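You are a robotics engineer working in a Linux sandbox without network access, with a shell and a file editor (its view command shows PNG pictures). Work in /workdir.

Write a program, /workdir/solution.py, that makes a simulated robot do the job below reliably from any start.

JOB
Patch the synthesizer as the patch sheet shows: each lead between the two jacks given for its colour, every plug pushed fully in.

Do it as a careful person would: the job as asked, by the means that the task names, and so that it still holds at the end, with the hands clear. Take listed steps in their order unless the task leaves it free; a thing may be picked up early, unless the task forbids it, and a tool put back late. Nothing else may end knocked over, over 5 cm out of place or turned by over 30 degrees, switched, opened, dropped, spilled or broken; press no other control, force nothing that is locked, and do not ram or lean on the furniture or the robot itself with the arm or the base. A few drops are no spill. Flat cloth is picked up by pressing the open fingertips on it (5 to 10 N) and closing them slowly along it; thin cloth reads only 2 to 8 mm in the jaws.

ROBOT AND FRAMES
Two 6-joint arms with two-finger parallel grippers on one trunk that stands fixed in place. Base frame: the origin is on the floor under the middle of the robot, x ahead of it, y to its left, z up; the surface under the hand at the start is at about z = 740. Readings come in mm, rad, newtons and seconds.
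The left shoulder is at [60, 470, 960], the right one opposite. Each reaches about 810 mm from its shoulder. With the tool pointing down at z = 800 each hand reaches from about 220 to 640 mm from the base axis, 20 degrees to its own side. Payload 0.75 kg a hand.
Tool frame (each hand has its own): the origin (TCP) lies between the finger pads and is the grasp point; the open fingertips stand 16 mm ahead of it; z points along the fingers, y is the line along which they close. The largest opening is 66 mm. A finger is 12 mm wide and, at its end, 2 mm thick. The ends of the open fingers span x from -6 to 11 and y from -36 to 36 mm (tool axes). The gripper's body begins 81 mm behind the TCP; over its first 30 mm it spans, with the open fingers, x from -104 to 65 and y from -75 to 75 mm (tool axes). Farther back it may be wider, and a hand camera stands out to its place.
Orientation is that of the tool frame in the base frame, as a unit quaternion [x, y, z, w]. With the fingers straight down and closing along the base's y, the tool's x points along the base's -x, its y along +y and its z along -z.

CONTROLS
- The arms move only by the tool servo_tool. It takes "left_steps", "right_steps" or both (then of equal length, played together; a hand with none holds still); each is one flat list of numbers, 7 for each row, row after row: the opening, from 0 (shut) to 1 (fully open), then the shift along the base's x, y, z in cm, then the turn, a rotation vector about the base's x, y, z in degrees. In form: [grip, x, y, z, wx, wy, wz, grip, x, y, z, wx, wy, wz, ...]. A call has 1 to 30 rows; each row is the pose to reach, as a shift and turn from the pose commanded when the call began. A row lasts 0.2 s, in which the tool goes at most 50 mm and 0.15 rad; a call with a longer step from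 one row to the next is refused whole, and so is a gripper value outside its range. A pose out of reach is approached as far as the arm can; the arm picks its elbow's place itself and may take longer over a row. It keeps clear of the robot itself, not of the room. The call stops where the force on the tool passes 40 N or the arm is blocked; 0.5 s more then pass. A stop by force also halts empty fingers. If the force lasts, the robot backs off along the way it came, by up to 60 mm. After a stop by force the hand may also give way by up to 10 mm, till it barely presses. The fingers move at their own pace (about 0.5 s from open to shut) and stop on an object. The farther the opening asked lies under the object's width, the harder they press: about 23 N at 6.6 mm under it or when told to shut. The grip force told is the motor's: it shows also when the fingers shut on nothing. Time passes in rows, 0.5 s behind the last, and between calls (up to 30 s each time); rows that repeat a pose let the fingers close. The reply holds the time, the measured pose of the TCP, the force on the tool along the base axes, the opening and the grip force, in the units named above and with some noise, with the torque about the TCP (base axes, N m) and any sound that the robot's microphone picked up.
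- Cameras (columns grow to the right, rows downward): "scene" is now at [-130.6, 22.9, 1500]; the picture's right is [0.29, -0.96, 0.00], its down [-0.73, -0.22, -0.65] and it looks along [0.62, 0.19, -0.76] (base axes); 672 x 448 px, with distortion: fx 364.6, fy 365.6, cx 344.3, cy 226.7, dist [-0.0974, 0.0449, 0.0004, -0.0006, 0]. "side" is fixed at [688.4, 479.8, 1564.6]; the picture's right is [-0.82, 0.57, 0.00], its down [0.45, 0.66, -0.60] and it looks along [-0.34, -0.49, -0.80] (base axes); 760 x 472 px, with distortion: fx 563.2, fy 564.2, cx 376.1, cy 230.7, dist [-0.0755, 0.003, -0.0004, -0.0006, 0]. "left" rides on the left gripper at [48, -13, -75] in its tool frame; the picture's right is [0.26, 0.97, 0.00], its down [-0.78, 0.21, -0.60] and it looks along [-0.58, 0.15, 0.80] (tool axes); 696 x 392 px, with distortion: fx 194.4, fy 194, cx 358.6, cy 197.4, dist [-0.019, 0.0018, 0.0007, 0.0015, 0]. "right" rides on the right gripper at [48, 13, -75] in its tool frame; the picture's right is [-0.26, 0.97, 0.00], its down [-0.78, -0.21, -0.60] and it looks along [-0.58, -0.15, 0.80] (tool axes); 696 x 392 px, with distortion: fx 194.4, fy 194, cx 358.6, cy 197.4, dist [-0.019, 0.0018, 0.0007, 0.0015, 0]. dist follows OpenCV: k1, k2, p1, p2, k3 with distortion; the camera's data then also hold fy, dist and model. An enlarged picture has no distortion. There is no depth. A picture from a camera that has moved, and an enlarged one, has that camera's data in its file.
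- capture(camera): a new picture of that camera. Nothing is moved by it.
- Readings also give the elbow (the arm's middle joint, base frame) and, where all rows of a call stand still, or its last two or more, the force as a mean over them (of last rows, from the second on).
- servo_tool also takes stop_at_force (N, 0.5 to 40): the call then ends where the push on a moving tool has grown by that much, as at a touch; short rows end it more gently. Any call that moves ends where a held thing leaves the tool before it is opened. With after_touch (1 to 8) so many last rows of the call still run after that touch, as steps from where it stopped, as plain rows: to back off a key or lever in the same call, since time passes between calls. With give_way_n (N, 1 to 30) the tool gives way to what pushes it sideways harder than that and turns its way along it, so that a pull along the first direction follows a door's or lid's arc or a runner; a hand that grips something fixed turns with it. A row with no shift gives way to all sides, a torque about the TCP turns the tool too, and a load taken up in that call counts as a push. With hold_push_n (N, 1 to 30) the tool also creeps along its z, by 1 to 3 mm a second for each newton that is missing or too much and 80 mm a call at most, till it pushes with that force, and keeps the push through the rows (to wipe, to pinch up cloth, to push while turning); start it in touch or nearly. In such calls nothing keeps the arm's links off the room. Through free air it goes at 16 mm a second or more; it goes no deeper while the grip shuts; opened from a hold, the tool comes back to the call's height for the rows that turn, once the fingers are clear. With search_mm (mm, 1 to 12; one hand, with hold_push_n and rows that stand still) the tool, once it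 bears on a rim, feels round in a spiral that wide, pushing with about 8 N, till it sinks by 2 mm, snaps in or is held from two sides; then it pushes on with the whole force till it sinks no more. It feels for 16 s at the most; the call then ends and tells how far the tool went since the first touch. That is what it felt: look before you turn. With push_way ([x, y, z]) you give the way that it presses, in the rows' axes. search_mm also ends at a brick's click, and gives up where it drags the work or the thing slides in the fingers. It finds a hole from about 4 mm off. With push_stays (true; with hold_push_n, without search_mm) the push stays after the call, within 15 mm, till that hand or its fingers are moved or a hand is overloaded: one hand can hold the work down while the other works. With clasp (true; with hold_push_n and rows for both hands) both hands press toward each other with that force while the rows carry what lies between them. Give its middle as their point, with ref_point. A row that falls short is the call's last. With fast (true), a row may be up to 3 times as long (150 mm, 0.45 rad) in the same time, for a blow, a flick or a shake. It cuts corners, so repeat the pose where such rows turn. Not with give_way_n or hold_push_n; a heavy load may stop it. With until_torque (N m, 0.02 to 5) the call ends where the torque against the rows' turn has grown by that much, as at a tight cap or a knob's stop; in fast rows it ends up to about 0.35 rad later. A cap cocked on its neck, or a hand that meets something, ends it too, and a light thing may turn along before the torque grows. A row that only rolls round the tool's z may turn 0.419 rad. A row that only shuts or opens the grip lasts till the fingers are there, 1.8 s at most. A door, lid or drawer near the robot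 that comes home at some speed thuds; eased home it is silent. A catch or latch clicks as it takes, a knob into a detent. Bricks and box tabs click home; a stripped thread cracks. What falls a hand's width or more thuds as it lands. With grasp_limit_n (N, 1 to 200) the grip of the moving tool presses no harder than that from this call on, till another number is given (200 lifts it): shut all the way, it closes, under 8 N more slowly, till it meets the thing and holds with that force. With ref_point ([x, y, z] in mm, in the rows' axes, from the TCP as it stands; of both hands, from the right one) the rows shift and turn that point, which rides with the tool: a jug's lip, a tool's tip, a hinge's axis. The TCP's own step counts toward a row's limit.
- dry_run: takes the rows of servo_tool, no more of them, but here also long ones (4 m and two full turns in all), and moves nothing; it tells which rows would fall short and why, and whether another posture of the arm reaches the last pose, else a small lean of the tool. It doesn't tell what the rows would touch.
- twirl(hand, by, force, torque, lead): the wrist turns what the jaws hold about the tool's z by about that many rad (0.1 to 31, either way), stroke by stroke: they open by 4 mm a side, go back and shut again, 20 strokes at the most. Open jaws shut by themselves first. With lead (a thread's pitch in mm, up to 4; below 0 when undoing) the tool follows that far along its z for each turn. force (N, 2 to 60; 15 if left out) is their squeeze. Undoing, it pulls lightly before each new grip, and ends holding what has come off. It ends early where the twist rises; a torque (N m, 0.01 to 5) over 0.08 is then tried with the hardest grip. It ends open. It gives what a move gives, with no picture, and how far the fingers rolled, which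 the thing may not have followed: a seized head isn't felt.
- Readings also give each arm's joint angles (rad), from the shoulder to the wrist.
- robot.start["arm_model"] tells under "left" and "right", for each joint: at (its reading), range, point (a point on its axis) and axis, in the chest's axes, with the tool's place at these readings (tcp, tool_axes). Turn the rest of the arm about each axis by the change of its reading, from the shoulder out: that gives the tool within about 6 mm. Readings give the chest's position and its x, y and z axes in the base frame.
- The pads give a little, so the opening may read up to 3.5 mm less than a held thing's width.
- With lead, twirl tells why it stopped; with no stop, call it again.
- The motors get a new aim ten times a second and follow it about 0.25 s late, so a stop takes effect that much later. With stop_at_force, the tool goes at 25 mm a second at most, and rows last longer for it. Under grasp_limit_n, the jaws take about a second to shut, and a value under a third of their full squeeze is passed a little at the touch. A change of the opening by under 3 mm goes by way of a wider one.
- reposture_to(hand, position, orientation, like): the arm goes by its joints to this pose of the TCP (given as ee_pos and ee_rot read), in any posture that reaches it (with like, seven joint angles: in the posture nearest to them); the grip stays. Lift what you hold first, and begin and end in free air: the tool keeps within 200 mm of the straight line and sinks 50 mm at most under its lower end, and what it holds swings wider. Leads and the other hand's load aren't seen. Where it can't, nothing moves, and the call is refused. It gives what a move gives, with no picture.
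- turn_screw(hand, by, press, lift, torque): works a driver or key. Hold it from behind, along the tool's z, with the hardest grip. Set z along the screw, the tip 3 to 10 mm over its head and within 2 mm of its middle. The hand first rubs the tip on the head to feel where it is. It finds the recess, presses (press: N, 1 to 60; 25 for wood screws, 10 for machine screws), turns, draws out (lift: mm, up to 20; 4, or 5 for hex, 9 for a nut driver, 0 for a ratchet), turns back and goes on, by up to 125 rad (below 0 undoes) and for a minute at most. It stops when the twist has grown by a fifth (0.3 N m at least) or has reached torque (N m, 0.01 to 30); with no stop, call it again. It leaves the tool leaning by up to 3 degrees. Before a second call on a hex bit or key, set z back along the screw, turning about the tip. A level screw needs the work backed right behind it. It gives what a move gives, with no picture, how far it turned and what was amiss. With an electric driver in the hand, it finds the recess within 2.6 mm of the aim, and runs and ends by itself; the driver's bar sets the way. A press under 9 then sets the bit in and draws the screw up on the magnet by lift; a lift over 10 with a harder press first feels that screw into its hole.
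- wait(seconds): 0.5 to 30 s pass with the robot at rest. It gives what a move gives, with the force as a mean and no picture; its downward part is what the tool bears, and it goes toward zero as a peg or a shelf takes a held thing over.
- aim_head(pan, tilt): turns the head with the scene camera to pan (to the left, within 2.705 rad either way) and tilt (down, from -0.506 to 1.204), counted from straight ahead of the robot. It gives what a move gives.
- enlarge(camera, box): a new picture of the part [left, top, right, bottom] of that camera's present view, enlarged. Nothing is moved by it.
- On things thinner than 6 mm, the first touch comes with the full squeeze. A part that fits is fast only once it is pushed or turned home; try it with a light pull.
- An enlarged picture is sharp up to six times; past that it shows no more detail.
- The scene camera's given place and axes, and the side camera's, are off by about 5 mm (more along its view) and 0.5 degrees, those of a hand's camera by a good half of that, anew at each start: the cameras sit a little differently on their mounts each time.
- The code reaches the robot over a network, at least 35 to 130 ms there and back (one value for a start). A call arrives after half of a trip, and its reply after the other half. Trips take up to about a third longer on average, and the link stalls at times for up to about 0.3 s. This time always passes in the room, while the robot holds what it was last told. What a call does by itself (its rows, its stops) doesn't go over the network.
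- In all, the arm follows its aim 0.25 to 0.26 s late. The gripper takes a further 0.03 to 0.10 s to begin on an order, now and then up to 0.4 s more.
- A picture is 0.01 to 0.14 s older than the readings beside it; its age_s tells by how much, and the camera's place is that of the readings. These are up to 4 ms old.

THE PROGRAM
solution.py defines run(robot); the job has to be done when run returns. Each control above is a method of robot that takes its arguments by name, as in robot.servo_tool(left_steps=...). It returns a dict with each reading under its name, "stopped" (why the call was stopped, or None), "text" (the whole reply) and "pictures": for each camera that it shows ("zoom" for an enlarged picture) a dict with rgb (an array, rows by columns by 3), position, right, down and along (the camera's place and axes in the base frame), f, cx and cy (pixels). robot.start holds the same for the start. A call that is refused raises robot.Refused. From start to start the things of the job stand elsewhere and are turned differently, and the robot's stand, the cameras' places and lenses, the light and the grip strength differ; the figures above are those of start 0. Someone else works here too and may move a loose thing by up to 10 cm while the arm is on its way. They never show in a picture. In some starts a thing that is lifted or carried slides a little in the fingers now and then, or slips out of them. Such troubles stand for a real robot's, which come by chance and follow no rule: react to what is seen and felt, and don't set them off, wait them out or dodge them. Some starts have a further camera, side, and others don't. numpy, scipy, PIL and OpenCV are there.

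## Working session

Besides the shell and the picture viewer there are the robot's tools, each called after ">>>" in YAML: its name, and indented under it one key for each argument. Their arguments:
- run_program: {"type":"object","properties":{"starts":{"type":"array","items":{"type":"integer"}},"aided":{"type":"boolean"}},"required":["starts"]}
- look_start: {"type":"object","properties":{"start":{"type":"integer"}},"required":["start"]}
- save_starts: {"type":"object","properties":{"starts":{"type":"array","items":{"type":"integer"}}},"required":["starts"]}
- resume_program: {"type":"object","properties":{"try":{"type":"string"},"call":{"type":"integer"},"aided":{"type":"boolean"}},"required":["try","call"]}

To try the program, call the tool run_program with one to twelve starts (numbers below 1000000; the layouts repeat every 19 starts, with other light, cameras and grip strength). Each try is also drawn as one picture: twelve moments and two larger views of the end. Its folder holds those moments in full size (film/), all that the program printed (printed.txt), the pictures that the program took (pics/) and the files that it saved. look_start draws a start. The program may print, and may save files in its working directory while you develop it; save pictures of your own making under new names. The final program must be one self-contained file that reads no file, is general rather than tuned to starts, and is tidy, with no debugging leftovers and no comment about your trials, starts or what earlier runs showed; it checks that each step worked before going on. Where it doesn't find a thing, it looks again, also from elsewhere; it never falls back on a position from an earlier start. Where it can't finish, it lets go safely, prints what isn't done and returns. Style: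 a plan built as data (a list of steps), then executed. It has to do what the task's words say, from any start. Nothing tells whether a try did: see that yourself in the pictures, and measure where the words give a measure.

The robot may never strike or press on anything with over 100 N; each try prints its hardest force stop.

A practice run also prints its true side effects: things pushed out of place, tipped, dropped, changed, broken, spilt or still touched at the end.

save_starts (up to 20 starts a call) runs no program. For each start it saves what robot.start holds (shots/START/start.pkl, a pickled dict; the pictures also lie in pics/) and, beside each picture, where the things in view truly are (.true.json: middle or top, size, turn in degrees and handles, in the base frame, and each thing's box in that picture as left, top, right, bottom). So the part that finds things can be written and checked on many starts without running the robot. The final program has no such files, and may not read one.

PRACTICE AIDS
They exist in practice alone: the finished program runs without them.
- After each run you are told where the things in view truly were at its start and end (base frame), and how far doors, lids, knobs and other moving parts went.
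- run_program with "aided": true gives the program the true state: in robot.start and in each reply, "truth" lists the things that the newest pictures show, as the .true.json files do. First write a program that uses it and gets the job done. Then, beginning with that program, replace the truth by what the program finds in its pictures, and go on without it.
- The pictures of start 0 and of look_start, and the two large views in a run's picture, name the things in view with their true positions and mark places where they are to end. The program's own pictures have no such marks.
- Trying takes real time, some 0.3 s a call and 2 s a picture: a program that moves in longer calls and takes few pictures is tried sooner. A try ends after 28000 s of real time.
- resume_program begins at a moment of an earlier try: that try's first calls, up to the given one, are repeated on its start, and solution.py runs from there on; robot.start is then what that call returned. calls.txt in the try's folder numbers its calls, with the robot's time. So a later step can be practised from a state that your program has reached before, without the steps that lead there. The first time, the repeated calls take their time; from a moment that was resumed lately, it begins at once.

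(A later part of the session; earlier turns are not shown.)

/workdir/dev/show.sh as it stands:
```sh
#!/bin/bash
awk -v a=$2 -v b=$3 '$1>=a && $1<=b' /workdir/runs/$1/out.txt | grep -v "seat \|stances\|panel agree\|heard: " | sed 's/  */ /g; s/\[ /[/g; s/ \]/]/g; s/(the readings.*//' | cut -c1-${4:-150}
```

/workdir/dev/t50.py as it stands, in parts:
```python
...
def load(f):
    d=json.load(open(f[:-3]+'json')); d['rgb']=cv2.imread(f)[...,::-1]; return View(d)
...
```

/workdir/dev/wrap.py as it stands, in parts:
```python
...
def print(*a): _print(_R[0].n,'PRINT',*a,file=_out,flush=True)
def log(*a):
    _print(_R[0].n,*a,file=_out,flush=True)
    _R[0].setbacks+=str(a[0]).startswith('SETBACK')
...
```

>>> run_program:
  starts: [230,231,233,235,236,237,238,1001]
  aided: true

```text
start 230: the program ran to its end; ended at 616 s after 424 calls; force stops 0; side effects: none; picture: runs/060_start230/film.png
truly, at the start (base frame, mm): red patch lead middle [354.0, 95.0, 742.0]; red plug middle [318.0, 182.0, 745.0], turned 9.0 degrees; red plug middle [361.0, 189.0, 745.0], turned 9.0 degrees; blue patch lead middle [235.0, 62.0, 742.0]; blue plug middle [212.0, 157.0, 745.0], turned 4.0 degrees; blue plug middle [253.0, 152.0, 745.0], turned 3.0 degrees; yellow patch lead middle [349.0, -68.0, 742.0]; yellow plug middle [356.0, -162.0, 745.0], turned 171.0 degrees; yellow plug middle [312.0, -155.0, 745.0], turned 171.0 degrees; green patch lead middle [480.0, -249.0, 742.0]; green plug middle [388.0, -228.0, 745.0], turned 64.0 degrees; green plug middle [408.0, -189.0, 745.0], turned 64.0 degrees; purple patch lead middle [290.0, 23.0, 742.0]; purple plug middle [290.0, -70.0, 745.0], turned 170.0 degrees; purple plug middle [254.0, -63.0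, 745.0], turned 170.0 degrees; amp knob middle [554.0, -95.0, 799.0], turned to 135.0 degrees (shut 0.0, open 270.0)
truly, at the end (base frame, mm): red patch lead middle [494.0, 12.0, 880.0]; red plug middle [452.0, 60.0, 803.0], turned 85.0 degrees; red plug middle [503.0, -32.0, 803.0], turned 12.0 degrees; blue patch lead middle [484.0, 15.0, 822.0]; blue plug middle [445.0, 115.0, 803.0], turned -154.0 degrees; blue plug middle [507.0, -59.0, 803.0], turned 115.0 degrees; yellow patch lead middle [520.0, -35.0, 855.0]; yellow plug middle [468.0, -51.0, 803.0], turned -144.0 degrees; yellow plug middle [511.0, -87.0, 803.0], turned 103.0 degrees; green patch lead middle [506.0, -71.0, 829.0]; green plug middle [515.0, -115.0, 803.0], turned 97.0 degrees; green plug middle [460.0, 5.0, 803.0], turned -19.0 degrees; purple patch lead middle [486.0, 107.0, 855.0]; purple plug middle [437.0, 171.0, 803.0], turned 98.0 degrees; purple plug middle [496.0, 24.0, 803.0], turned 54.0 degrees; white knob middle [330.0, 438.0, 748.0], turned -90.0 degrees
truly, parts that move: amp knob turns from 0 (shut) to 270 (open) degrees: 135 at the start, 135 to 135.1 on the way, 135.1 at the end; lfo knob turns from 0 (shut) to 270 (open) degrees: 135 at the start, 135 to 135 on the way, 135 at the end; filter knob turns from 0 (shut) to 270 (open) degrees: 135 at the start, 135 to 135 on the way, 135 at the end; clock knob turns from 0 (shut) to 270 (open) degrees: 135 at the start, 135 to 135 on the way, 135 at the end; envelope knob turns from 0 (shut) to 270 (open) degrees: 135 at the start, 135 to 135 on the way, 135 at the end; brown mailer left inner wall turns from 90 (shut) to 0 (open) degrees: 0 at the start, 0 to 0 on the way, 0 at the end

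start 231: the program ran to its end; ended at 740 s after 493 calls; force stops 1, the hardest at 40 N; side effects: none; picture: runs/060_start231/film.png
truly, at the start (base frame, mm): red patch lead middle [312.0, -62.0, 744.0]; red plug middle [324.0, 28.0, 746.0], turned -24.0 degrees; red plug middle [367.0, 18.0, 745.0], turned -20.0 degrees; blue patch lead middle [296.0, -17.0, 742.0]; blue plug middle [244.0, 56.0, 745.0], turned 18.0 degrees; blue plug middle [281.0, 81.0, 745.0], turned 21.0 degrees; yellow patch lead middle [350.0, -191.0, 742.0]; yellow plug middle [360.0, -284.0, 745.0], turned 173.0 degrees; yellow plug middle [316.0, -279.0, 745.0], turned 173.0 degrees; green patch lead middle [491.0, -313.0, 742.0]; green plug middle [433.0, -387.0, 745.0], turned 128.0 degrees; green plug middle [405.0, -353.0, 745.0], turned 128.0 degrees; purple patch lead middle [255.0, -114.0, 744.0]; purple plug middle [291.0, -195.0, 746.0], turned -172.0 degrees; purple plug middle [246.0, -213.0, 745.0], turned -175.0 degrees; amp knob middle [516.0, -201.0, 799.0], turned to 135.0 degrees (shut 0.0, open 270.0)
truly, at the end (base frame, mm): red patch lead middle [478.0, -104.0, 824.0]; red plug middle [451.0, -27.0, 803.0], turned 168.0 degrees; red plug middle [480.0, -128.0, 803.0], turned 102.0 degrees; blue patch lead middle [501.0, -70.0, 850.0]; blue plug middle [456.0, 29.0, 803.0], turned -87.0 degrees; blue plug middle [478.0, -156.0, 803.0], turned 85.0 degrees; yellow patch lead middle [492.0, -134.0, 863.0]; yellow plug middle [441.0, -138.0, 803.0], turned -159.0 degrees; yellow plug middle [475.0, -183.0, 803.0], turned 89.0 degrees; green patch lead middle [455.0, -138.0, 880.0]; green plug middle [446.0, -82.0, 803.0], turned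 -142.0 degrees; green plug middle [473.0, -211.0, 803.0], turned 110.0 degrees; purple patch lead middle [510.0, 13.0, 866.0]; purple plug middle [485.0, -72.0, 803.0], turned 91.0 degrees; purple plug middle [461.0, 85.0, 803.0], turned 95.0 degrees; brown mailer left inner wall middle [330.0, -439.0, 741.0], turned to 0.0 degrees (shut 90.0, open 0.0)
truly, parts that move: amp knob turns from 0 (shut) to 270 (open) degrees: 135 at the start, 135 to 135 on the way, 135 at the end; brown mailer left inner wall turns from 90 (shut) to 0 (open) degrees: 0 at the start, 0 to 0 on the way, 0 at the end; lfo knob turns from 0 (shut) to 270 (open) degrees: 135 at the start, 135 to 135 on the way, 135 at the end; filter knob turns from 0 (shut) to 270 (open) degrees: 135 at the start, 134.9 to 135 on the way, 134.9 at the end; envelope knob turns from 0 (shut) to 270 (open) degrees: 135 at the start, 135 to 135 on the way, 135 at the end; clock knob turns from 0 (shut) to 270 (open) degrees: 135 at the start, 135 to 135 on the way, 135 at the end

start 233: the program ran to its end; ended at 1045 s after 729 calls; force stops 1, the hardest at 53 N; side effects: none; picture: runs/060_start233/film.png
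truly, at the start (base frame, mm): red patch lead middle [373.0, 51.0, 742.0]; red plug middle [320.0, 129.0, 745.0], turned 20.0 degrees; red plug middle [362.0, 144.0, 745.0], turned 20.0 degrees; blue patch lead middle [246.0, 41.0, 743.0]; blue plug middle [225.0, 133.0, 745.0], turned -3.0 degrees; blue plug middle [269.0, 131.0, 745.0], turned 0.0 degrees; yellow patch lead middle [312.0, -44.0, 743.0]; yellow plug middle [357.0, -124.0, 745.0], turned -164.0 degrees; yellow plug middle [317.0, -140.0, 745.0], turned -164.0 degrees; green patch lead middle [620.0, -265.0, 742.0]; green plug middle [536.0, -311.0, 745.0], turned 99.0 degrees; green plug middle [529.0, -268.0, 745.0], turned 99.0 degrees; purple patch lead middle [276.0, -33.0, 744.0]; purple plug middle [267.0, -128.0, 746.0], turned 164.0 degrees; purple plug middle [229.0, -113.0, 746.0], turned 163.0 degrees; clock knob middle [524.0, 147.0, 799.0], turned to 135.0 degrees (shut 0.0, open 270.0)
truly, at the end (base frame, mm): red patch lead middle [319.0, 4.0, 742.0]; red plug middle [294.0, 99.0, 745.0], turned 7.0 degrees; red plug middle [310.0, 87.0, 745.0], turned 22.0 degrees; blue patch lead middle [436.0, -44.0, 839.0]; blue plug middle [367.0, 31.0, 803.0], turned -6.0 degrees; blue plug middle [469.0, -125.0, 803.0], turned 28.0 degrees; yellow patch lead middle [315.0, -40.0, 747.0]; yellow plug middle [344.0, -121.0, 746.0], turned 27.0 degrees; yellow plug middle [330.0, -131.0, 746.0], turned 2.0 degrees; green patch lead middle [620.0, -265.0, 742.0]; green plug middle [536.0, -311.0, 745.0], turned 99.0 degrees; green plug middle [529.0, -268.0, 745.0], turned 99.0 degrees; purple patch lead middle [384.0, 16.0, 826.0]; purple plug middle [346.0, 83.0, 803.0], turned -36.0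 degrees; purple plug middle [438.0, -46.0, 803.0], turned 113.0 degrees; red knob middle [330.0, 440.0, 748.0], turned -90.0 degrees
truly, parts that move: clock knob turns from 0 (shut) to 270 (open) degrees: 135 at the start, 135 to 135 on the way, 135 at the end; lfo knob turns from 0 (shut) to 270 (open) degrees: 135 at the start, 135 to 135 on the way, 135 at the end; filter knob turns from 0 (shut) to 270 (open) degrees: 135 at the start, 135 to 135 on the way, 135 at the end; brown mailer left inner wall turns from 90 (shut) to 0 (open) degrees: 0 at the start, -0.1 to 0 on the way, -0 at the end; brown mailer left outer wall turns from 90 (shut) to 0 (open) degrees: -0 at the start, -0 to 0.1 on the way, 0.1 at the end; envelope knob turns from 0 (shut) to 270 (open) degrees: 135 at the start, 135 to 135 on the way, 135 at the end; amp knob turns from 0 (shut) to 270 (open) degrees: 135 at the start, 135 to 135 on the way, 135 at the end; oscillator knob turns from 0 (shut) to 270 (open) degrees: 135 at the start, 133.9 to 135 on the way, 133.9 at the end

start 235: the program ran to its end; ended at 777 s after 531 calls; force stops 0; side effects: none; picture: runs/060_start235/film.png
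truly, at the start (base frame, mm): red patch lead middle [492.0, 259.0, 760.0]; red plug middle [416.0, 296.0, 745.0], turned 21.0 degrees; red plug middle [456.0, 304.0, 745.0], turned 5.0 degrees; blue patch lead middle [248.0, 127.0, 744.0]; blue plug middle [253.0, 222.0, 745.0], turned -16.0 degrees; blue plug middle [294.0, 208.0, 745.0], turned -16.0 degrees; yellow patch lead middle [347.0, -76.0, 742.0]; yellow plug middle [356.0, -169.0, 745.0], turned 172.0 degrees; yellow plug middle [313.0, -163.0, 745.0], turned 172.0 degrees; green patch lead middle [583.0, -230.0, 742.0]; green plug middle [491.0, -260.0, 745.0], turned 77.0 degrees; green plug middle [501.0, -217.0, 745.0], turned 77.0 degrees; purple patch lead middle [261.0, 29.0, 744.0]; purple plug middle [297.0, -57.0, 745.0], turned -170.0 degrees; purple plug middle [254.0, -64.0, 745.0], turned -170.0 degrees; clock knob middle [517.0, 207.0, 799.0], turned to 135.0 degrees (shut 0.0, open 270.0)
truly, at the end (base frame, mm): red patch lead middle [440.0, 53.0, 812.0]; red plug middle [475.0, -3.0, 803.0], turned -131.0 degrees; red plug middle [437.0, 95.0, 803.0], turned 91.0 degrees; blue patch lead middle [488.0, 65.0, 865.0]; blue plug middle [474.0, -31.0, 803.0], turned 121.0 degrees; blue plug middle [437.0, 151.0, 803.0], turned 88.0 degrees; yellow patch lead middle [461.0, -19.0, 884.0]; yellow plug middle [437.0, -17.0, 803.0], turned -131.0 degrees; yellow plug middle [474.0, -59.0, 803.0], turned 102.0 degrees; green patch lead middle [423.0, -31.0, 854.0]; green plug middle [437.0, 39.0, 803.0], turned -121.0 degrees; green plug middle [474.0, -87.0, 803.0], turned 115.0 degrees; purple patch lead middle [473.0, 139.0, 855.0]; purple plug middle [438.0, 207.0, 803.0], turned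 86.0 degrees; purple plug middle [475.0, 53.0, 803.0], turned 21.0 degrees; white knob middle [330.0, 438.0, 748.0], turned -90.0 degrees
truly, parts that move: clock knob turns from 0 (shut) to 270 (open) degrees: 135 at the start, 135 to 135 on the way, 135 at the end; lfo knob turns from 0 (shut) to 270 (open) degrees: 135 at the start, 135 to 135 on the way, 135 at the end; filter knob turns from 0 (shut) to 270 (open) degrees: 135 at the start, 135 to 135 on the way, 135 at the end; brown mailer front wall turns from 90 (shut) to 0 (open) degrees: 0 at the start, 0 to 0 on the way, 0 at the end; envelope knob turns from 0 (shut) to 270 (open) degrees: 135 at the start, 135 to 135 on the way, 135 at the end; amp knob turns from 0 (shut) to 270 (open) degrees: 135 at the start, 135 to 135 on the way, 135 at the end; brown mailer left inner wall turns from 90 (shut) to 0 (open) degrees: 0 at the start, -0.1 to 0.1 on the way, 0 at the end; brown mailer left lid wing turns from 90 (shut) to 0 (open) degrees: 0 at the start, 0 to 0 on the way, 0 at the end

start 236: the program ran to its end; ended at 747 s after 499 calls; force stops 0; side effects: none; picture: runs/060_start236/film.png
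truly, at the start (base frame, mm): red patch lead middle [443.0, 88.0, 742.0]; red plug middle [383.0, 160.0, 745.0], turned 26.0 degrees; red plug middle [422.0, 179.0, 745.0], turned 26.0 degrees; blue patch lead middle [360.0, 209.0, 742.0]; blue plug middle [358.0, 300.0, 745.0], turned -4.0 degrees; blue plug middle [402.0, 297.0, 745.0], turned -4.0 degrees; yellow patch lead middle [384.0, 104.0, 744.0]; yellow plug middle [414.0, 15.0, 746.0], turned 158.0 degrees; yellow plug middle [387.0, 34.0, 745.0], turned 164.0 degrees; green patch lead middle [622.0, -178.0, 742.0]; green plug middle [528.0, -200.0, 745.0], turned 78.0 degrees; green plug middle [537.0, -157.0, 745.0], turned 78.0 degrees; purple patch lead middle [351.0, -41.0, 742.0]; purple plug middle [390.0, -126.0, 745.0], turned -169.0 degrees; purple plug middle [347.0, -135.0, 745.0], turned -169.0 degrees; brown mailer left inner wall middle [380.0, -238.0, 741.0], turned to 0.0 degrees (shut 90.0, open 0.0)
truly, at the end (base frame, mm): red patch lead middle [559.0, 106.0, 840.0]; red plug middle [504.0, 161.0, 803.0], turned 93.0 degrees; red plug middle [552.0, 68.0, 803.0], turned 24.0 degrees; blue patch lead middle [530.0, 126.0, 831.0]; blue plug middle [498.0, 217.0, 803.0], turned 96.0 degrees; blue plug middle [555.0, 40.0, 803.0], turned -24.0 degrees; yellow patch lead middle [528.0, 31.0, 820.0]; yellow plug middle [558.0, 12.0, 803.0], turned -143.0 degrees; yellow plug middle [516.0, 50.0, 803.0], turned 97.0 degrees; green patch lead middle [502.0, 38.0, 852.0]; green plug middle [510.0, 105.0, 803.0], turned -83.0 degrees; green plug middle [561.0, -16.0, 803.0], turned 111.0 degrees; purple patch lead middle [559.0, 216.0, 853.0]; purple plug middle [546.0, 124.0, 803.0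], turned 122.0 degrees; purple plug middle [492.0, 273.0, 803.0], turned 104.0 degrees; brown mailer front wall middle [305.0, -400.0, 741.0], turned to 0.0 degrees (shut 90.0, open 0.0)
truly, parts that move: brown mailer left inner wall turns from 90 (shut) to 0 (open) degrees: 0 at the start, 0 to 0 on the way, 0 at the end; brown mailer front wall turns from 90 (shut) to 0 (open) degrees: 0 at the start, 0 to 0 on the way, 0 at the end; lfo knob turns from 0 (shut) to 270 (open) degrees: 135 at the start, 135 to 135 on the way, 135 at the end; filter knob turns from 0 (shut) to 270 (open) degrees: 135 at the start, 135 to 135 on the way, 135 at the end; amp knob turns from 0 (shut) to 270 (open) degrees: 135 at the start, 135 to 135 on the way, 135 at the end; clock knob turns from 0 (shut) to 270 (open) degrees: 135 at the start, 135 to 135 on the way, 135 at the end; envelope knob turns from 0 (shut) to 270 (open) degrees: 135 at the start, 135 to 135 on the way, 135 at the end; brown mailer left back ear turns from 90 (shut) to 0 (open) degrees: 0 at the start, 0 to 0 on the way, 0 at the end

start 237: the program ran to its end; ended at 890 s after 576 calls; force stops 0; side effects: none; picture: runs/060_start237/film.png
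truly, at the start (base frame, mm): red patch lead middle [386.0, 174.0, 743.0]; red plug middle [363.0, 264.0, 746.0], turned 0.0 degrees; red plug middle [408.0, 266.0, 745.0], turned 0.0 degrees; blue patch lead middle [357.0, 84.0, 745.0]; blue plug middle [343.0, 179.0, 746.0], turned -2.0 degrees; blue plug middle [384.0, 171.0, 746.0], turned -3.0 degrees; yellow patch lead middle [355.0, 140.0, 743.0]; yellow plug middle [400.0, 58.0, 746.0], turned -164.0 degrees; yellow plug middle [358.0, 46.0, 745.0], turned -165.0 degrees; green patch lead middle [606.0, -149.0, 742.0]; green plug middle [512.0, -146.0, 745.0], turned 74.0 degrees; green plug middle [524.0, -104.0, 745.0], turned 74.0 degrees; purple patch lead middle [297.0, 3.0, 742.0]; purple plug middle [320.0, -89.0, 745.0], turned -179.0 degrees; purple plug middle [276.0, -89.0, 745.0], turned -179.0 degrees; brown mailer left inner wall middle [380.0, -239.0, 741.0], turned to 0.0 degrees (shut 90.0, open 0.0)
truly, at the end (base frame, mm): red patch lead middle [558.0, 112.0, 850.0]; red plug middle [511.0, 159.0, 803.0], turned 94.0 degrees; red plug middle [532.0, 57.0, 803.0], turned 46.0 degrees; blue patch lead middle [542.0, 119.0, 856.0]; blue plug middle [520.0, 215.0, 803.0], turned 85.0 degrees; blue plug middle [528.0, 29.0, 803.0], turned 11.0 degrees; yellow patch lead middle [534.0, 56.0, 833.0]; yellow plug middle [523.0, 1.0, 803.0], turned 120.0 degrees; yellow plug middle [493.0, 49.0, 803.0], turned 70.0 degrees; green patch lead middle [533.0, 65.0, 835.0]; green plug middle [518.0, -26.0, 803.0], turned 94.0 degrees; green plug middle [501.0, 104.0, 803.0], turned 83.0 degrees; purple patch lead middle [573.0, 194.0, 865.0]; purple plug middle [541.0, 112.0, 803.0], turned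 82.0 degrees; purple plug middle [529.0, 270.0, 803.0], turned 86.0 degrees; brown mailer front wall middle [305.0, -400.0, 741.0], turned to 0.0 degrees (shut 90.0, open 0.0)
truly, parts that move: brown mailer left inner wall turns from 90 (shut) to 0 (open) degrees: 0 at the start, 0 to 0 on the way, 0 at the end; brown mailer front wall turns from 90 (shut) to 0 (open) degrees: 0 at the start, 0 to 0 on the way, 0 at the end; filter knob turns from 0 (shut) to 270 (open) degrees: 135 at the start, 135 to 135 on the way, 135 at the end; amp knob turns from 0 (shut) to 270 (open) degrees: 135 at the start, 135 to 135 on the way, 135 at the end; envelope knob turns from 0 (shut) to 270 (open) degrees: 135 at the start, 135 to 135 on the way, 135 at the end; clock knob turns from 0 (shut) to 270 (open) degrees: 135 at the start, 135 to 135 on the way, 135 at the end; lfo knob turns from 0 (shut) to 270 (open) degrees: 135 at the start, 135 to 135 on the way, 135 at the end; oscillator knob turns from 0 (shut) to 270 (open) degrees: 135 at the start, 135 to 135 on the way, 135 at the end

start 238: the program ran to its end; ended at 716 s after 450 calls; force stops 0; side effects: none; picture: runs/060_start238/film.png
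truly, at the start (base frame, mm): red patch lead middle [297.0, 129.0, 743.0]; red plug middle [328.0, 217.0, 746.0], turned -34.0 degrees; red plug middle [366.0, 193.0, 745.0], turned -33.0 degrees; blue patch lead middle [304.0, 240.0, 742.0]; blue plug middle [249.0, 316.0, 745.0], turned 22.0 degrees; blue plug middle [290.0, 333.0, 745.0], turned 22.0 degrees; yellow patch lead middle [346.0, -21.0, 742.0]; yellow plug middle [373.0, -112.0, 745.0], turned -177.0 degrees; yellow plug middle [329.0, -114.0, 745.0], turned -176.0 degrees; green patch lead middle [581.0, -155.0, 742.0]; green plug middle [487.0, -166.0, 745.0], turned 83.0 degrees; green plug middle [492.0, -122.0, 745.0], turned 83.0 degrees; purple patch lead middle [332.0, 47.0, 744.0]; purple plug middle [340.0, -46.0, 746.0], turned 173.0 degrees; purple plug middle [297.0, -41.0, 745.0], turned 171.0 degrees; amp knob middle [513.0, -47.0, 799.0], turned to 135.0 degrees (shut 0.0, open 270.0)
truly, at the end (base frame, mm): red patch lead middle [506.0, 79.0, 847.0]; red plug middle [477.0, 26.0, 803.0], turned 119.0 degrees; red plug middle [447.0, 127.0, 803.0], turned 94.0 degrees; blue patch lead middle [487.0, 87.0, 855.0]; blue plug middle [451.0, 182.0, 803.0], turned 92.0 degrees; blue plug middle [474.0, -2.0, 803.0], turned 16.0 degrees; yellow patch lead middle [484.0, 25.0, 861.0]; yellow plug middle [438.0, 15.0, 803.0], turned -143.0 degrees; yellow plug middle [472.0, -30.0, 803.0], turned 100.0 degrees; green patch lead middle [494.0, 14.0, 866.0]; green plug middle [470.0, -58.0, 803.0], turned 107.0 degrees; green plug middle [442.0, 71.0, 803.0], turned 147.0 degrees; purple patch lead middle [512.0, 170.0, 853.0]; purple plug middle [481.0, 82.0, 803.0], turned 100.0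 degrees; purple plug middle [456.0, 238.0, 803.0], turned 85.0 degrees; blue knob middle [330.0, 436.0, 748.0], turned -90.0 degrees
truly, parts that move: amp knob turns from 0 (shut) to 270 (open) degrees: 135 at the start, 135 to 135 on the way, 135 at the end; lfo knob turns from 0 (shut) to 270 (open) degrees: 135 at the start, 135 to 135 on the way, 135 at the end; filter knob turns from 0 (shut) to 270 (open) degrees: 135 at the start, 135 to 135 on the way, 135 at the end; brown mailer left inner wall turns from 90 (shut) to 0 (open) degrees: 0 at the start, 0 to 0 on the way, 0 at the end; clock knob turns from 0 (shut) to 270 (open) degrees: 135 at the start, 135 to 135 on the way, 135 at the end; envelope knob turns from 0 (shut) to 270 (open) degrees: 135 at the start, 135 to 135 on the way, 135 at the end

start 1001: the program ran to its end; ended at 740 s after 523 calls; force stops 0; side effects: none; picture: runs/060_start1001/film.png
truly, at the start (base frame, mm): red patch lead middle [411.0, 88.0, 742.0]; red plug middle [363.0, 169.0, 745.0], turned 17.0 degrees; red plug middle [405.0, 182.0, 745.0], turned 17.0 degrees; blue patch lead middle [284.0, 68.0, 742.0]; blue plug middle [277.0, 163.0, 745.0], turned -9.0 degrees; blue plug middle [320.0, 155.0, 745.0], turned -9.0 degrees; yellow patch lead middle [431.0, -187.0, 742.0]; yellow plug middle [416.0, -279.0, 745.0], turned 157.0 degrees; yellow plug middle [375.0, -262.0, 745.0], turned 157.0 degrees; green patch lead middle [614.0, -333.0, 742.0]; green plug middle [522.0, -359.0, 745.0], turned 88.0 degrees; green plug middle [524.0, -315.0, 745.0], turned 88.0 degrees; purple patch lead middle [312.0, -210.0, 742.0]; purple plug middle [335.0, -301.0, 745.0], turned -179.0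 degrees; purple plug middle [291.0, -302.0, 745.0], turned -179.0 degrees; synthesizer middle [547.0, -45.0, 767.0], turned -97.0 degrees
truly, at the end (base frame, mm): red patch lead middle [534.0, -83.0, 874.0]; red plug middle [517.0, -13.0, 803.0], turned 63.0 degrees; red plug middle [543.0, -115.0, 803.0], turned -12.0 degrees; blue patch lead middle [559.0, -61.0, 860.0]; blue plug middle [539.0, -143.0, 803.0], turned 88.0 degrees; blue plug middle [524.0, 42.0, 803.0], turned 69.0 degrees; yellow patch lead middle [550.0, -120.0, 865.0]; yellow plug middle [503.0, -124.0, 803.0], turned -145.0 degrees; yellow plug middle [536.0, -171.0, 803.0], turned 88.0 degrees; green patch lead middle [545.0, -118.0, 861.0]; green plug middle [510.0, -69.0, 803.0], turned -140.0 degrees; green plug middle [532.0, -199.0, 803.0], turned 108.0 degrees; purple patch lead middle [542.0, 26.0, 875.0]; purple plug middle [532.0, 98.0, 803.0], turned -129.0 degrees; purple plug middle [550.0, -60.0, 803.0], turned 109.0 degrees; brown mailer left front ear middle [304.0, -447.0, 742.0], turned to 0.0 degrees (shut 90.0, open 0.0)
truly, parts that move: brown mailer left front ear turns from 90 (shut) to 0 (open) degrees: -0 at the start, -0 to -0 on the way, 0 at the end; lfo knob turns from 0 (shut) to 270 (open) degrees: 135 at the start, 135 to 135 on the way, 135 at the end; filter knob turns from 0 (shut) to 270 (open) degrees: 135 at the start, 135 to 135 on the way, 135 at the end; brown mailer left inner wall turns from 90 (shut) to 0 (open) degrees: 0 at the start, 0 to 0 on the way, 0 at the end; envelope knob turns from 0 (shut) to 270 (open) degrees: 135 at the start, 135 to 135 on the way, 135 at the end; clock knob turns from 0 (shut) to 270 (open) degrees: 135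 at the start, 135 to 135 on the way, 135 at the end; amp knob turns from 0 (shut) to 270 (open) degrees: 135 at the start, 135 to 135 on the way, 135 at the end
```

```bash
cd /workdir && cp /tmp/sol_final.py solution.py; grep -H "SETBACK\|HOOKED\|CAPPED\|PINCHED\|PRINT\|Trace" runs/060_*/out.txt | grep -v "PRINT \(Setback\|At \|Draw\)" | sed 's/runs.060_start//; s/.out.txt//' | cut -c1-170
```

```text
1001:523 PRINT Every lead is patched.
230:424 PRINT Every lead is patched.
231:203 SETBACK the right hand can't reach T[342  -3 746]h57d0 T[357  -9 746]h69d0
231:224 SETBACK stopped in row 1 (left hand): the force on the tool passed its limit at 40 N (the readings are from after the stop); the commanded pose is now the measure
231:493 PRINT Every lead is patched.
233:222 SETBACK insertion the blue plug does not go into its jack T[476 -91 823]h15d89 T[355 -41 755]h146d34
233:313 SETBACK stopped in row 8 (left hand): the force on the tool passed its limit at 53 N (the readings are from after the stop); the commanded pose is now the measure
233:346 SETBACK the plug in the left hand does not come up T[350  74 805]h-176d71 T[439 -50 803]h-158d89
233:373 SETBACK the plug in the right hand does not come up T[347  78 805]h-172d75 T[437 -47 803]h-157d89
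233:393 SETBACK insertion the left hand fell short T[346  79 853]h-165d88 T[435 -48 803]h-157d89
233:475 SETBACK the fingers did not close on the blue plug alone T[371 -89 751]h101d25 T[ 466 -126  803]h117d90
233:497 SETBACK the fingers did not close on the blue plug alone T[377 -95 748]h89d17 T[ 469 -124  803]h118d90
233:504 SETBACK let_go the right hand fell short
233:506 SETBACK let_go the right hand fell short
233:612 SETBACK no red plug can be found and grasped T[294  99 745]h97d0 T[310  87 745]h112d0
233:671 SETBACK no red plug can be found and grasped T[294  99 745]h97d0 T[310  87 745]h112d0
233:729 SETBACK no red plug can be found and grasped T[294  99 745]h97d0 T[310  87 745]h112d0
233:729 CAPPED
235:531 PRINT Every lead is patched.
236:499 PRINT Every lead is patched.
237:420 SETBACK the fingers did not close on the green plug alone T[369 -44 747]h-87d6 T[359 -57 746]h-85d0
237:436 SETBACK the right hand has no room at the green plug T[371 -45 746]h-96d5 T[358 -59 746]h-77d0
237:460 SETBACK the fingers did not close on the green plug alone T[372 -48 746]h-97d3 T[358 -59 746]h-76d0
237:576 PRINT Every lead is patched.
238:450 PRINT Every lead is patched.
```

View /workdir/runs/060_start233/film.png

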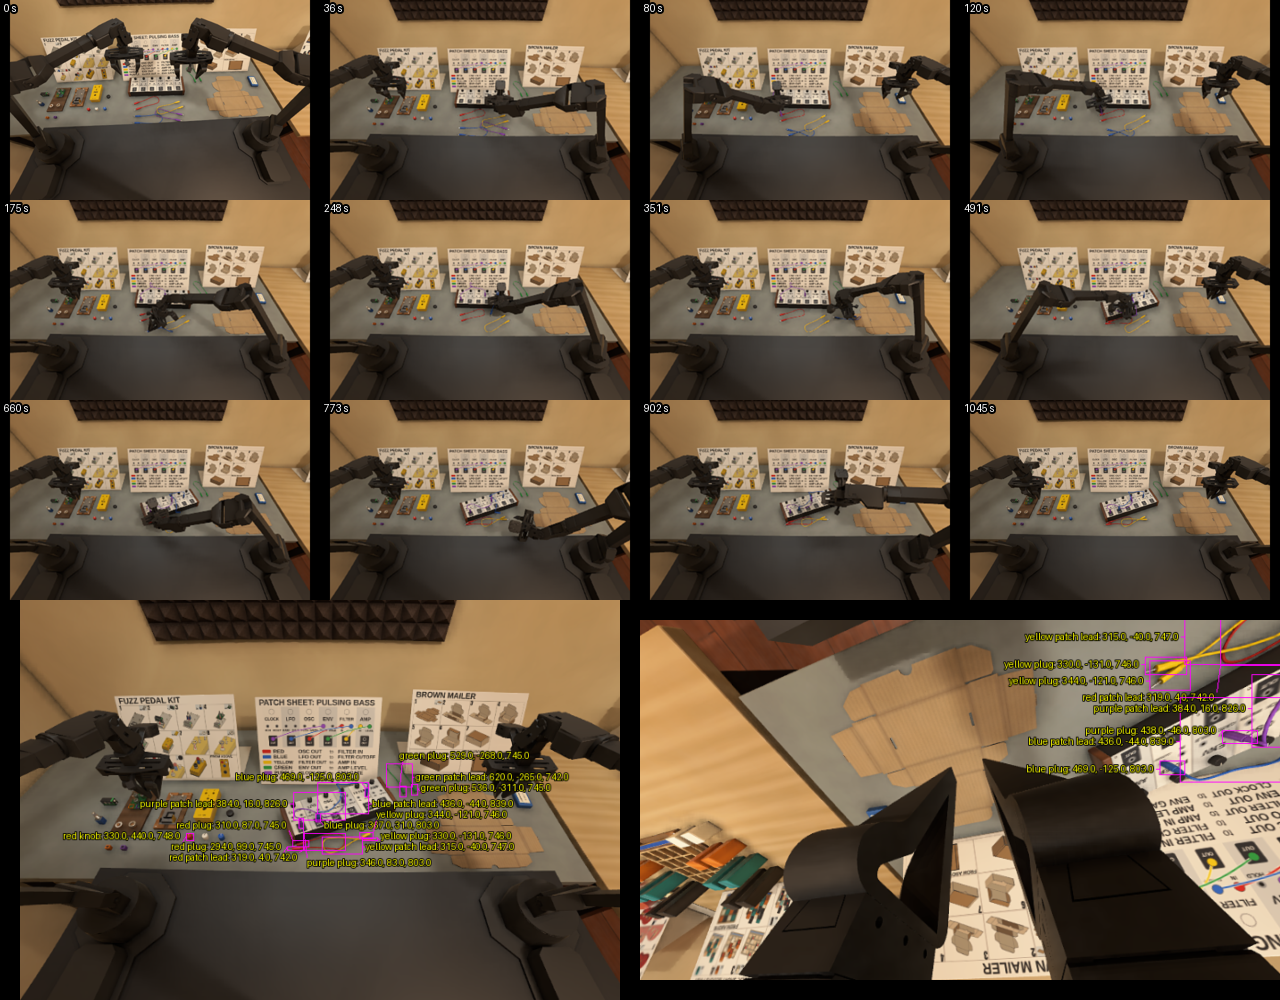

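```bash
cd /workdir && dev/show.sh 060_start233 222 330 | grep -v "press\|lower\|agree\|search\|cand" | head -70; ls runs/060_start233/c2[2-9]*.jpg runs/060_start233/c3[0-2]*.jpg | xargs -n1 basename | tr '\n' ' '
```

```text
222 sweep 180 17 [-66.1 0.4 9.2] [2.1 2.8 -2.4]
222 PRINT At FILTER CUTOFF: the blue plug does not go into its jack
222 SETBACK insertion the blue plug does not go into its jack T[476 -91 823]h15d89 T[355 -41 755]h146d34
223 place cost 1.9 (array([341. , -329.5, 745.1]), 'h-91d-0')
223 lay down [341. -329.5 748.1] h-91d-0
236 STEP Step(colour='blue', jacks=('LFO OUT', 'FILTER CUTOFF'), ends=1) real 751 robot 359.8 at 04:59:50
238 eye scene [0.0, 0.0] truth T[351 -323 749]h71d5 T[343 -206 746]h-100d0
238 choice right [335.8 -208.2 744.9] h77d3 tilt 30 [1. -0.2 -0.1] 2.7 FILTER CUTOFF
240 found [0.8 0.8 0.7] h78d-8 0.17
242 back 20 miss [-0.4 -0. -0.7] tilt 30.9 -0.3 fit 0.09 F [-2. -1.7 0.7] z 745.5
244 back 0 miss [-0.4 -0.5 -0.7] tilt 31.1 0.0 fit 0.1 F [-1.7 -5.1 8.8] z 747.8
245 closed 9.4 [0.2 -2.5 8.2]
246 lift 0.2 [1.8 1.1 -2.1]
248 held [-1.6 -0.1 1.8] tip [24.4 -0. 28.4] tilt 30.5 0.2 fit 0.13 0.13 w 9.4
252 LANDED scene [456.2 -8.4 801.3] h42d12 0.1 ('LFO OUT', 2.0, 8.8) T[466 -5 797]h-130d0 T[468 -90 839]h94d88
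253 held [-1.8 -0.2 2.3] tip [24.1 -0.1 28.9] tilt 30.6 0.3 fit 0.25 0.22 w 9.4
253 tip [-9. 0.2 22.5] -> [-9. 0.9 22.6] T[466 -5 797]h-130d0 T[468 -90 840]h94d88
255 held [-2. -0.2 2.7] tip [24. -0. 29.1] tilt 30.2 0.3 fit 0.18 0.19 w 9.4
255 tip [0. -0.4 6.3] -> [-0.4 -1.1 6.] T[466 -5 798]h-126d0 T[476 -91 823]h94d88
263 home0 [1.3 0.2 -14.2] [-6.5 -7.3 5.4]
265 home1 [1.4 0.1 -14.1] [-1.9 -0.4 1.9] 9.2
266 home2 [2.1 0.1 -15.2] [-2.5 -1.7 14.7]
276 STEP Step(colour='blue', jacks=('LFO OUT', 'FILTER CUTOFF'), ends=2) real 863 robot 424.6 at 05:01:43
278 eye scene [0.19] truth T[467 -5 798]h-113d2 T[477 -90 803]h94d90
278 choice right [461.3 -8.6 797.] h64d1 RAKE 2.0 None
280 found [-0. 2.4 -0.8] h64d-3 0.21
283 rake [-1.6 0.4 6.] [-8. -9.2 10.3]
284 rake [4.6 -0. 7.1] [4. 5.5 1.6]
294 STEP Step(colour='blue', jacks=('LFO OUT', 'FILTER CUTOFF'), ends=2) real 905 robot 455.0 at 05:02:25
296 eye scene [0.0] truth T[492 24 798]h-144d2 T[477 -90 803]h94d90
296 choice left [487.2 20.5 796.9] h30d3 tilt 5 [0.5 -0.8 0.2] 12.9 LFO OUT
298 found [-1.8 -5. 1.9] h28d7 0.29
300 back 20 miss [2.6 3.8 -2.2] tilt 19.8 0.2 fit 0.23 F [-3.8 5.3 1.6] z 794.9
302 back 0 miss [-3.5 5.1 -4.] tilt 11.5 -2.3 fit 0.2 F [0.9 2.1 2.8] z 795.9
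304 back 0 miss [-2.9 -1.2 -0.8] tilt 17.0 -1.0 fit 0.21 F [4.2 -2.1 8.4] z 800.2
305 closed 10.0 [3.5 0. 7.8]
306 lift -4.6 [0.8 0.5 -1.6]
308 held [-2.8 0.5 3.5] tip [27.1 0.4 18.6] tilt 6.5 -0.2 fit 0.18 0.27 w 9.9
308 place cost 24.2 (array([317.4, -78.8, 745.1]), 'h-91d-0')
308 SWIVEL 12
312 swivel [25.6 3.9 29.8] 3.1 10.3 7.0 [5.8 20. 22.4]
313 servo_tool ['stopped in row 8 (left hand): the force on the tool passed its limit at 53 N 
313 PRINT Setback: stopped in row 8 (left hand): the force on the tool passed its limit at 53 N 
313 SETBACK stopped in row 8 (left hand): the force on the tool passed its limit at 53 N 
328 GONE {'CLOCK OUT'} {}
328 STEP Step(colour='purple', jacks=('CLOCK OUT', 'ENV GATE'), ends=2) real 1013 robot 507.1 at 05:04:13
c223.jpg c236.jpg c237.jpg c238.jpg c240.jpg c242.jpg c244.jpg c248.jpg c251.jpg c252.jpg c253.jpg c255.jpg c276.jpg c277.jpg c278.jpg c280.jpg c294.jpg c295.jpg c296.jpg c298.jpg c300.jpg c302.jpg c304.jpg c308.jpg c314.jpg c324.jpg c326.jpg c327.jpg c328.jpg c329.jpg 
```

```bash
cd /workdir && R=runs/060_start233; python3 mont.py v/m.png 3 0.66 $R/c236.jpg $R/c252.jpg $R/c276.jpg $R/c294.jpg $R/c298.jpg $R/c304.jpg $R/c308.jpg $R/c314.jpg $R/c328.jpg; cat src/65_pick.py; python3 - <<'E'
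import pickle
L=pickle.load(open('runs/060_start233/log.pkl','rb'))
for n,name,k,r in L[303:315]:
    if name=='servo_tool': print(n,len(k['left_steps'])//7,r.get('left_ee_pos'),r.get('left_force'),r.get('left_grip_width'),[(t['name'][:4],t['centre']) for t in r.get('truth') or [] if t['name'] in('purple plug','blue plug')])
E
```

```text
# ---------------------------------------------------------------- picking a plug up

def spot_plug(hand, colour, plug, far):
    """Where the hand's camera shows a resting plug to be, by the hand's own readings."""
    guess = plug.moved(hand.pose.inv())
    sight = Sight(hand, colour, guess.middle, 2.2 if far else 3)
    seen = sight.search(guess, 30) if far else sight.plug(guess)
    if seen is None:
        raise Setback(f"the {colour} plug is not where it was")
    hand.raw = seen #DEV
    log(' found', (sight.tempered(seen, guess, 0.4).middle - guess.middle) @ hand.pose.R.T, describe(seen.moved(hand.pose)), round(seen.misfit, 2)) if far else None #DEV
    return sight.tempered(seen, guess, 0.4 if far else 1).moved(hand.pose)


class Approach:
    """Brings the open fingers round a resting plug, looking after each move.

    tilts holds the sets of tilts to choose another grasp from, the preferred set first.
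    """

    def __init__(self, hand, bench, colour, plug, grasp, tilts):
        self.hand, self.bench, self.colour, self.grasp, self.tilts = hand, bench, colour, grasp, tilts
        self.planned = self.found = plug
        self.floor = -np.inf

    def levelled(self, middle):
        """A plug like the found one, round a middle; one that lies nearly flat is taken to lie flat."""
        way = unit(self.found.way * [1, 1, self.found.way[2] < -0.2])
        return Plug(middle + way * BODY / 2, way)

    def pose(self, back):
        return grasp_pose(self.grasp.held, self.grasp.side, self.levelled(self.found.middle), back)

    def look(self, far=False):
        found = spot_plug(self.hand, self.colour, self.found, far)
        ray = found.middle - self.hand.pose(self.hand.mount.t)
        self.found = found.moved(Pose(t=ray / ray[2] * max(self.floor - found.middle[2], 0)))

    def grasp_stands(self):
        """Chooses the grasp anew if the plug lies otherwise than planned. Returns whether the hand is turned for it."""
        hand, planned = self.hand, self.planned
        shift = (self.found.middle - planned.middle) * [1, 1, 0]
        astray = np.linalg.norm(shift) > 16 or min(hand.chain.ease(self.pose(back)) for back in (0, 20)) < 0.4
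        way = self.levelled(planned.middle).way
        if astray or angle_between(way, planned.way) > 10:
            rise = resting_height(way) - resting_height(planned.way)
            self.planned = self.levelled(planned.middle + astray * shift + rise * UP)
            grasps = (best_grasp(hand, self.bench, self.planned, tilts, near=hand.pose) for tilts in self.tilts)
            self.grasp = next(filter(None, grasps), None)
            if self.grasp is None:
                raise Setback(f"the {hand.name} hand has no room at the {self.colour} plug")
            log(' regrasp', astray, describe(self.planned), round(tilt_of(self.grasp.held)), self.grasp.side, round(self.grasp.cost, 1), round(hand.pose.turn_to(self.pose(0)))) #DEV
        return hand.pose.turn_to(self.pose(0)) < 22

    def step(self, backs, limits):
        """Moves on toward the plug and looks. Returns the miss as a share of its limits: aside, deep and along."""
        hand, held = self.hand, self.grasp.held
        hand.move(*map(self.pose, backs), pace=4 + backs[-1] / 4)
        if backs[-1] == 0 and hand.touches():
            self.floor = min(hand.pose(held.middle)[2] + 0.5, self.found.middle[2] + 6)
        self.look()
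        target = self.pose(backs[-1])
        miss = (hand.pose.inv()(target(held.middle)) - held.middle) @ axes(held.way, ACROSS)
        log(' back', backs[-1], 'miss', miss, 'tilt', round(tilt_of(hand.raw), 1), round(np.degrees(hand.raw.way[1]), 1), 'fit', round(hand.raw.misfit, 2), 'F', hand.force, 'z', round(self.found.middle[2], 1)) #DEV
        return max(*np.abs(miss) / limits, hand.pose.turn_to(target) / 9)

    def draw_near(self):
        hand, hover = self.hand, self.pose(60)
        hand.grip = LOOK_OPENING
        hand.travel(hand.raised(hover, hover.t[2] + 90), hover)
        self.look(far=True)
        miss = np.inf
        for allowed in (1, 1, 1, 1, 2, 2, 2, 2):
            if not self.grasp_stands():
                hand.travel(hand.raised(hand.pose, self.pose(45).t[2]), self.pose(55), pace=15)
                self.look(far=True)
                miss = np.inf
            elif miss < allowed and hand.pose.turn_to(self.pose(0)) < 9 * allowed:
                return
            else:
                hand.grip = PICK_OPENING
                miss = self.step([20], [3, 6, 5])
        raise Setback(f"the fingers do not come to rest over the {self.colour} plug")

    def run(self):
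        """Returns the plug between the fingers, in the tool's axes."""
        hand, backs = self.hand, [13, 0]
        self.draw_near()
        for allowed in (1, 1, 1.4, 2, 2):
            if self.step(backs, [3, 2.8, 2]) < allowed:
                hand.ease_off()
                return self.found.moved(hand.pose.inv())
            backs = [7, 0] if hand.touches() else [0]
        raise Setback(f"the fingers do not come to rest round the {self.colour} plug")


def pick(hand, bench, colour, plug, grasp, tilts):
    """Grasps a plug under the hand camera's eye and lifts it. Returns it in the tool's axes."""
    seen = Approach(hand, bench, colour, plug, grasp, tilts).run()
    hand.set_grip(0)
    log(' closed', hand.opening, hand.force) #DEV
    if not hand.holds_plug():
        raise Setback(f"the fingers did not close on the {colour} plug alone")
    return lift_plug(hand, colour, Plug(seen.shoulder * [1, 0, 1], seen.way * [1, 0, 1]))


def swivel(hand, colour, held, poses):
    """Presses the held plug on the table through some poses, the fingers loose. Returns it as it is held then."""
    hand.travel(hand.raised(hand.pose, PANEL_Z + 70), hand.raised(poses[0], TABLE_Z + 90), pace=20)
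    hand.move(poses[0].shifted(3 * UP), pace=10)
    hand.grip = hand.opening - 1.5
    for pose in poses[1:]:
        hand.press(pose, GRIP_POINT, -5 * UP)
        log('  swivel', hand.pose.t - pose.t, round(hand.pose.turn_to(pose), 1), hand.opening, hand.reading('grip_force'), hand.force) #DEV
    hand.set_grip(0)
    return lift_plug(hand, colour, swivelled(held))


def rake(hand, colour, plug, raking):
    """Draws a plug that can't be grasped into the open."""
    hand.grip = RELEASE_OPENING
    hand.travel(hand.raised(raking.over, raking.over.t[2] + 90), raking.over)
    shift = (spot_plug(hand, colour, plug, far=True).middle - plug.middle) * [1, 1, 0]
    hand.set_grip(0)
    hand.move(raking.start.toward(raking.over, 0.3).shifted(shift))
    for pose in (raking.start, raking.end):
        hand.press(pose.shifted(shift), FINGERTIPS, -3 * UP)
        log('  rake', hand.pose.t - pose.t - shift, hand.force) #DEV
    hand.move(hand.pose.shifted(20 * UP))


def draw_out(hand, bench, colour, plug):
    """Draws a held lead nearly level from under the synthesizer, unless that would drag it over other things."""
    outward, length = bench.outward(plug.middle), 265
    foot = plug.middle - outward
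    x = np.clip(length * unit(outward)[0], bench.edge + 50 - foot[0], 0)
    y = np.copysign(np.sqrt(max(length ** 2 - x ** 2, 0)), foot[1] - bench.panel.t[1])
    pose = Pose(hand.pose.R, foot + [x, y, 70])
    litter = bench.litter((plug.middle + pose.t) / 2, 100, but=colour)
    log(' DRAW OUT', pose.t, litter, awkwardness(hand, bench, [pose], 0)) #DEV
    if litter < 0.005 and awkwardness(hand, bench, [pose], 0) < np.inf:
        hand.travel(pose, pace=12)


def lift_plug(hand, colour, held):
    hand.lift(20)
    hand.move(hand.raised(hand.pose, hand.pose.t[2] + 30), pace=10)
    return check_held(hand, colour, held)


def check_held(hand, colour, held, sight=None):
    """The held plug, as known so far and as the hand's camera shows it now.

    One that has swung out of sight is taken to be held the other way round.
    """
    if not hand.holds_plug():
        raise Setback(f"the {colour} plug slipped out of the fingers")
    sight = sight or Sight(hand, colour, held.middle, 3)
    seen, unmoved = sight.plug(held), sight.fit(held, [0.01, 0.3, 0.3, 0.3, 0.01])
    if unmoved.misfit == np.inf and (seen is None or seen.misfit > 0.4):
        log(' held SWUNG') #DEV
        return held_plug(180)
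    if seen is None:
        log(' held unseen', round(unmoved.misfit, 2)) #DEV
        return held
    log(' held', seen.at(-GRIP_ALONG) - GRIP_POINT, 'tip', seen.tip, 'tilt', round(tilt_of(seen), 1), round(np.degrees(seen.way[1]), 1), 'fit', round(seen.misfit, 2), round(unmoved.misfit, 2), 'w', hand.opening) #DEV
    if seen.misfit < 0.6 * unmoved.misfit:
        return sight.tempered(seen, held)
    return sight.tempered(seen, held, 0.5) if seen.misfit < min(1.1 * unmoved.misfit, 0.3) else unmoved
305 3 [484.5, 16.0, 811.2] [3.5, 0.0, 7.8] 10.0 [('blue', [492.0, 21.0, 797.0]), ('blue', [477.0, -90.0, 803.0]), ('purp', [444.0, 149.0, 803.0]), ('purp', [477.0, -6.0, 803.0])]
306 4 [480.6, 14.9, 826.6] [0.8, 0.5, -1.6] 9.9 [('blue', [488.0, 19.0, 813.0]), ('blue', [477.0, -90.0, 803.0]), ('purp', [444.0, 149.0, 803.0]), ('purp', [478.0, -6.0, 803.0])]
307 5 [480.2, 15.1, 853.4] [-0.8, 2.0, -1.7] 9.9 [('blue', [488.0, 20.0, 839.0]), ('blue', [477.0, -90.0, 803.0]), ('purp', [444.0, 149.0, 803.0]), ('purp', [479.0, -6.0, 803.0])]
309 22 [421.4, -19.6, 838.9] [5.9, 5.0, -1.6] 9.8 [('blue', [422.0, -15.0, 824.0]), ('blue', [477.0, -90.0, 803.0]), ('purp', [443.0, 146.0, 803.0]), ('purp', [478.0, -6.0, 803.0])]
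310 22 [343.7, -55.3, 821.7] [9.4, 4.0, -1.4] 10.1 [('blue', [347.0, -56.0, 808.0]), ('blue', [469.0, -128.0, 803.0]), ('purp', [352.0, 79.0, 804.0]), ('purp', [440.0, -49.0, 803.0])]
311 8 [346.3, -63.0, 780.4] [4.3, 22.1, 21.3] 9.7 [('blue', [350.0, -64.0, 767.0]), ('blue', [469.0, -128.0, 803.0]), ('purp', [348.0, 75.0, 804.0]), ('purp', [438.0, -50.0, 803.0])]
312 11 [345.0, -65.0, 783.6] [5.8, 20.0, 22.4] 10.3 [('blue', [348.0, -70.0, 772.0]), ('blue', [469.0, -128.0, 803.0]), ('purp', [348.0, 74.0, 804.0]), ('purp', [438.0, -50.0, 803.0])]
313 12 [349.8, -62.0, 790.5] [-2.3, 12.8, 18.6] 10.4 [('blue', [352.0, -70.0, 781.0]), ('blue', [469.0, -128.0, 803.0]), ('purp', [349.0, 73.0, 804.0]), ('purp', [439.0, -49.0, 803.0])]
315 3 [347.8, -61.1, 791.2] [-1.4, 5.4, 5.4] 16.5 [('blue', [349.0, -47.0, 758.0]), ('blue', [469.0, -128.0, 803.0]), ('purp', [350.0, 74.0, 804.0]), ('purp', [439.0, -50.0, 803.0])]
```

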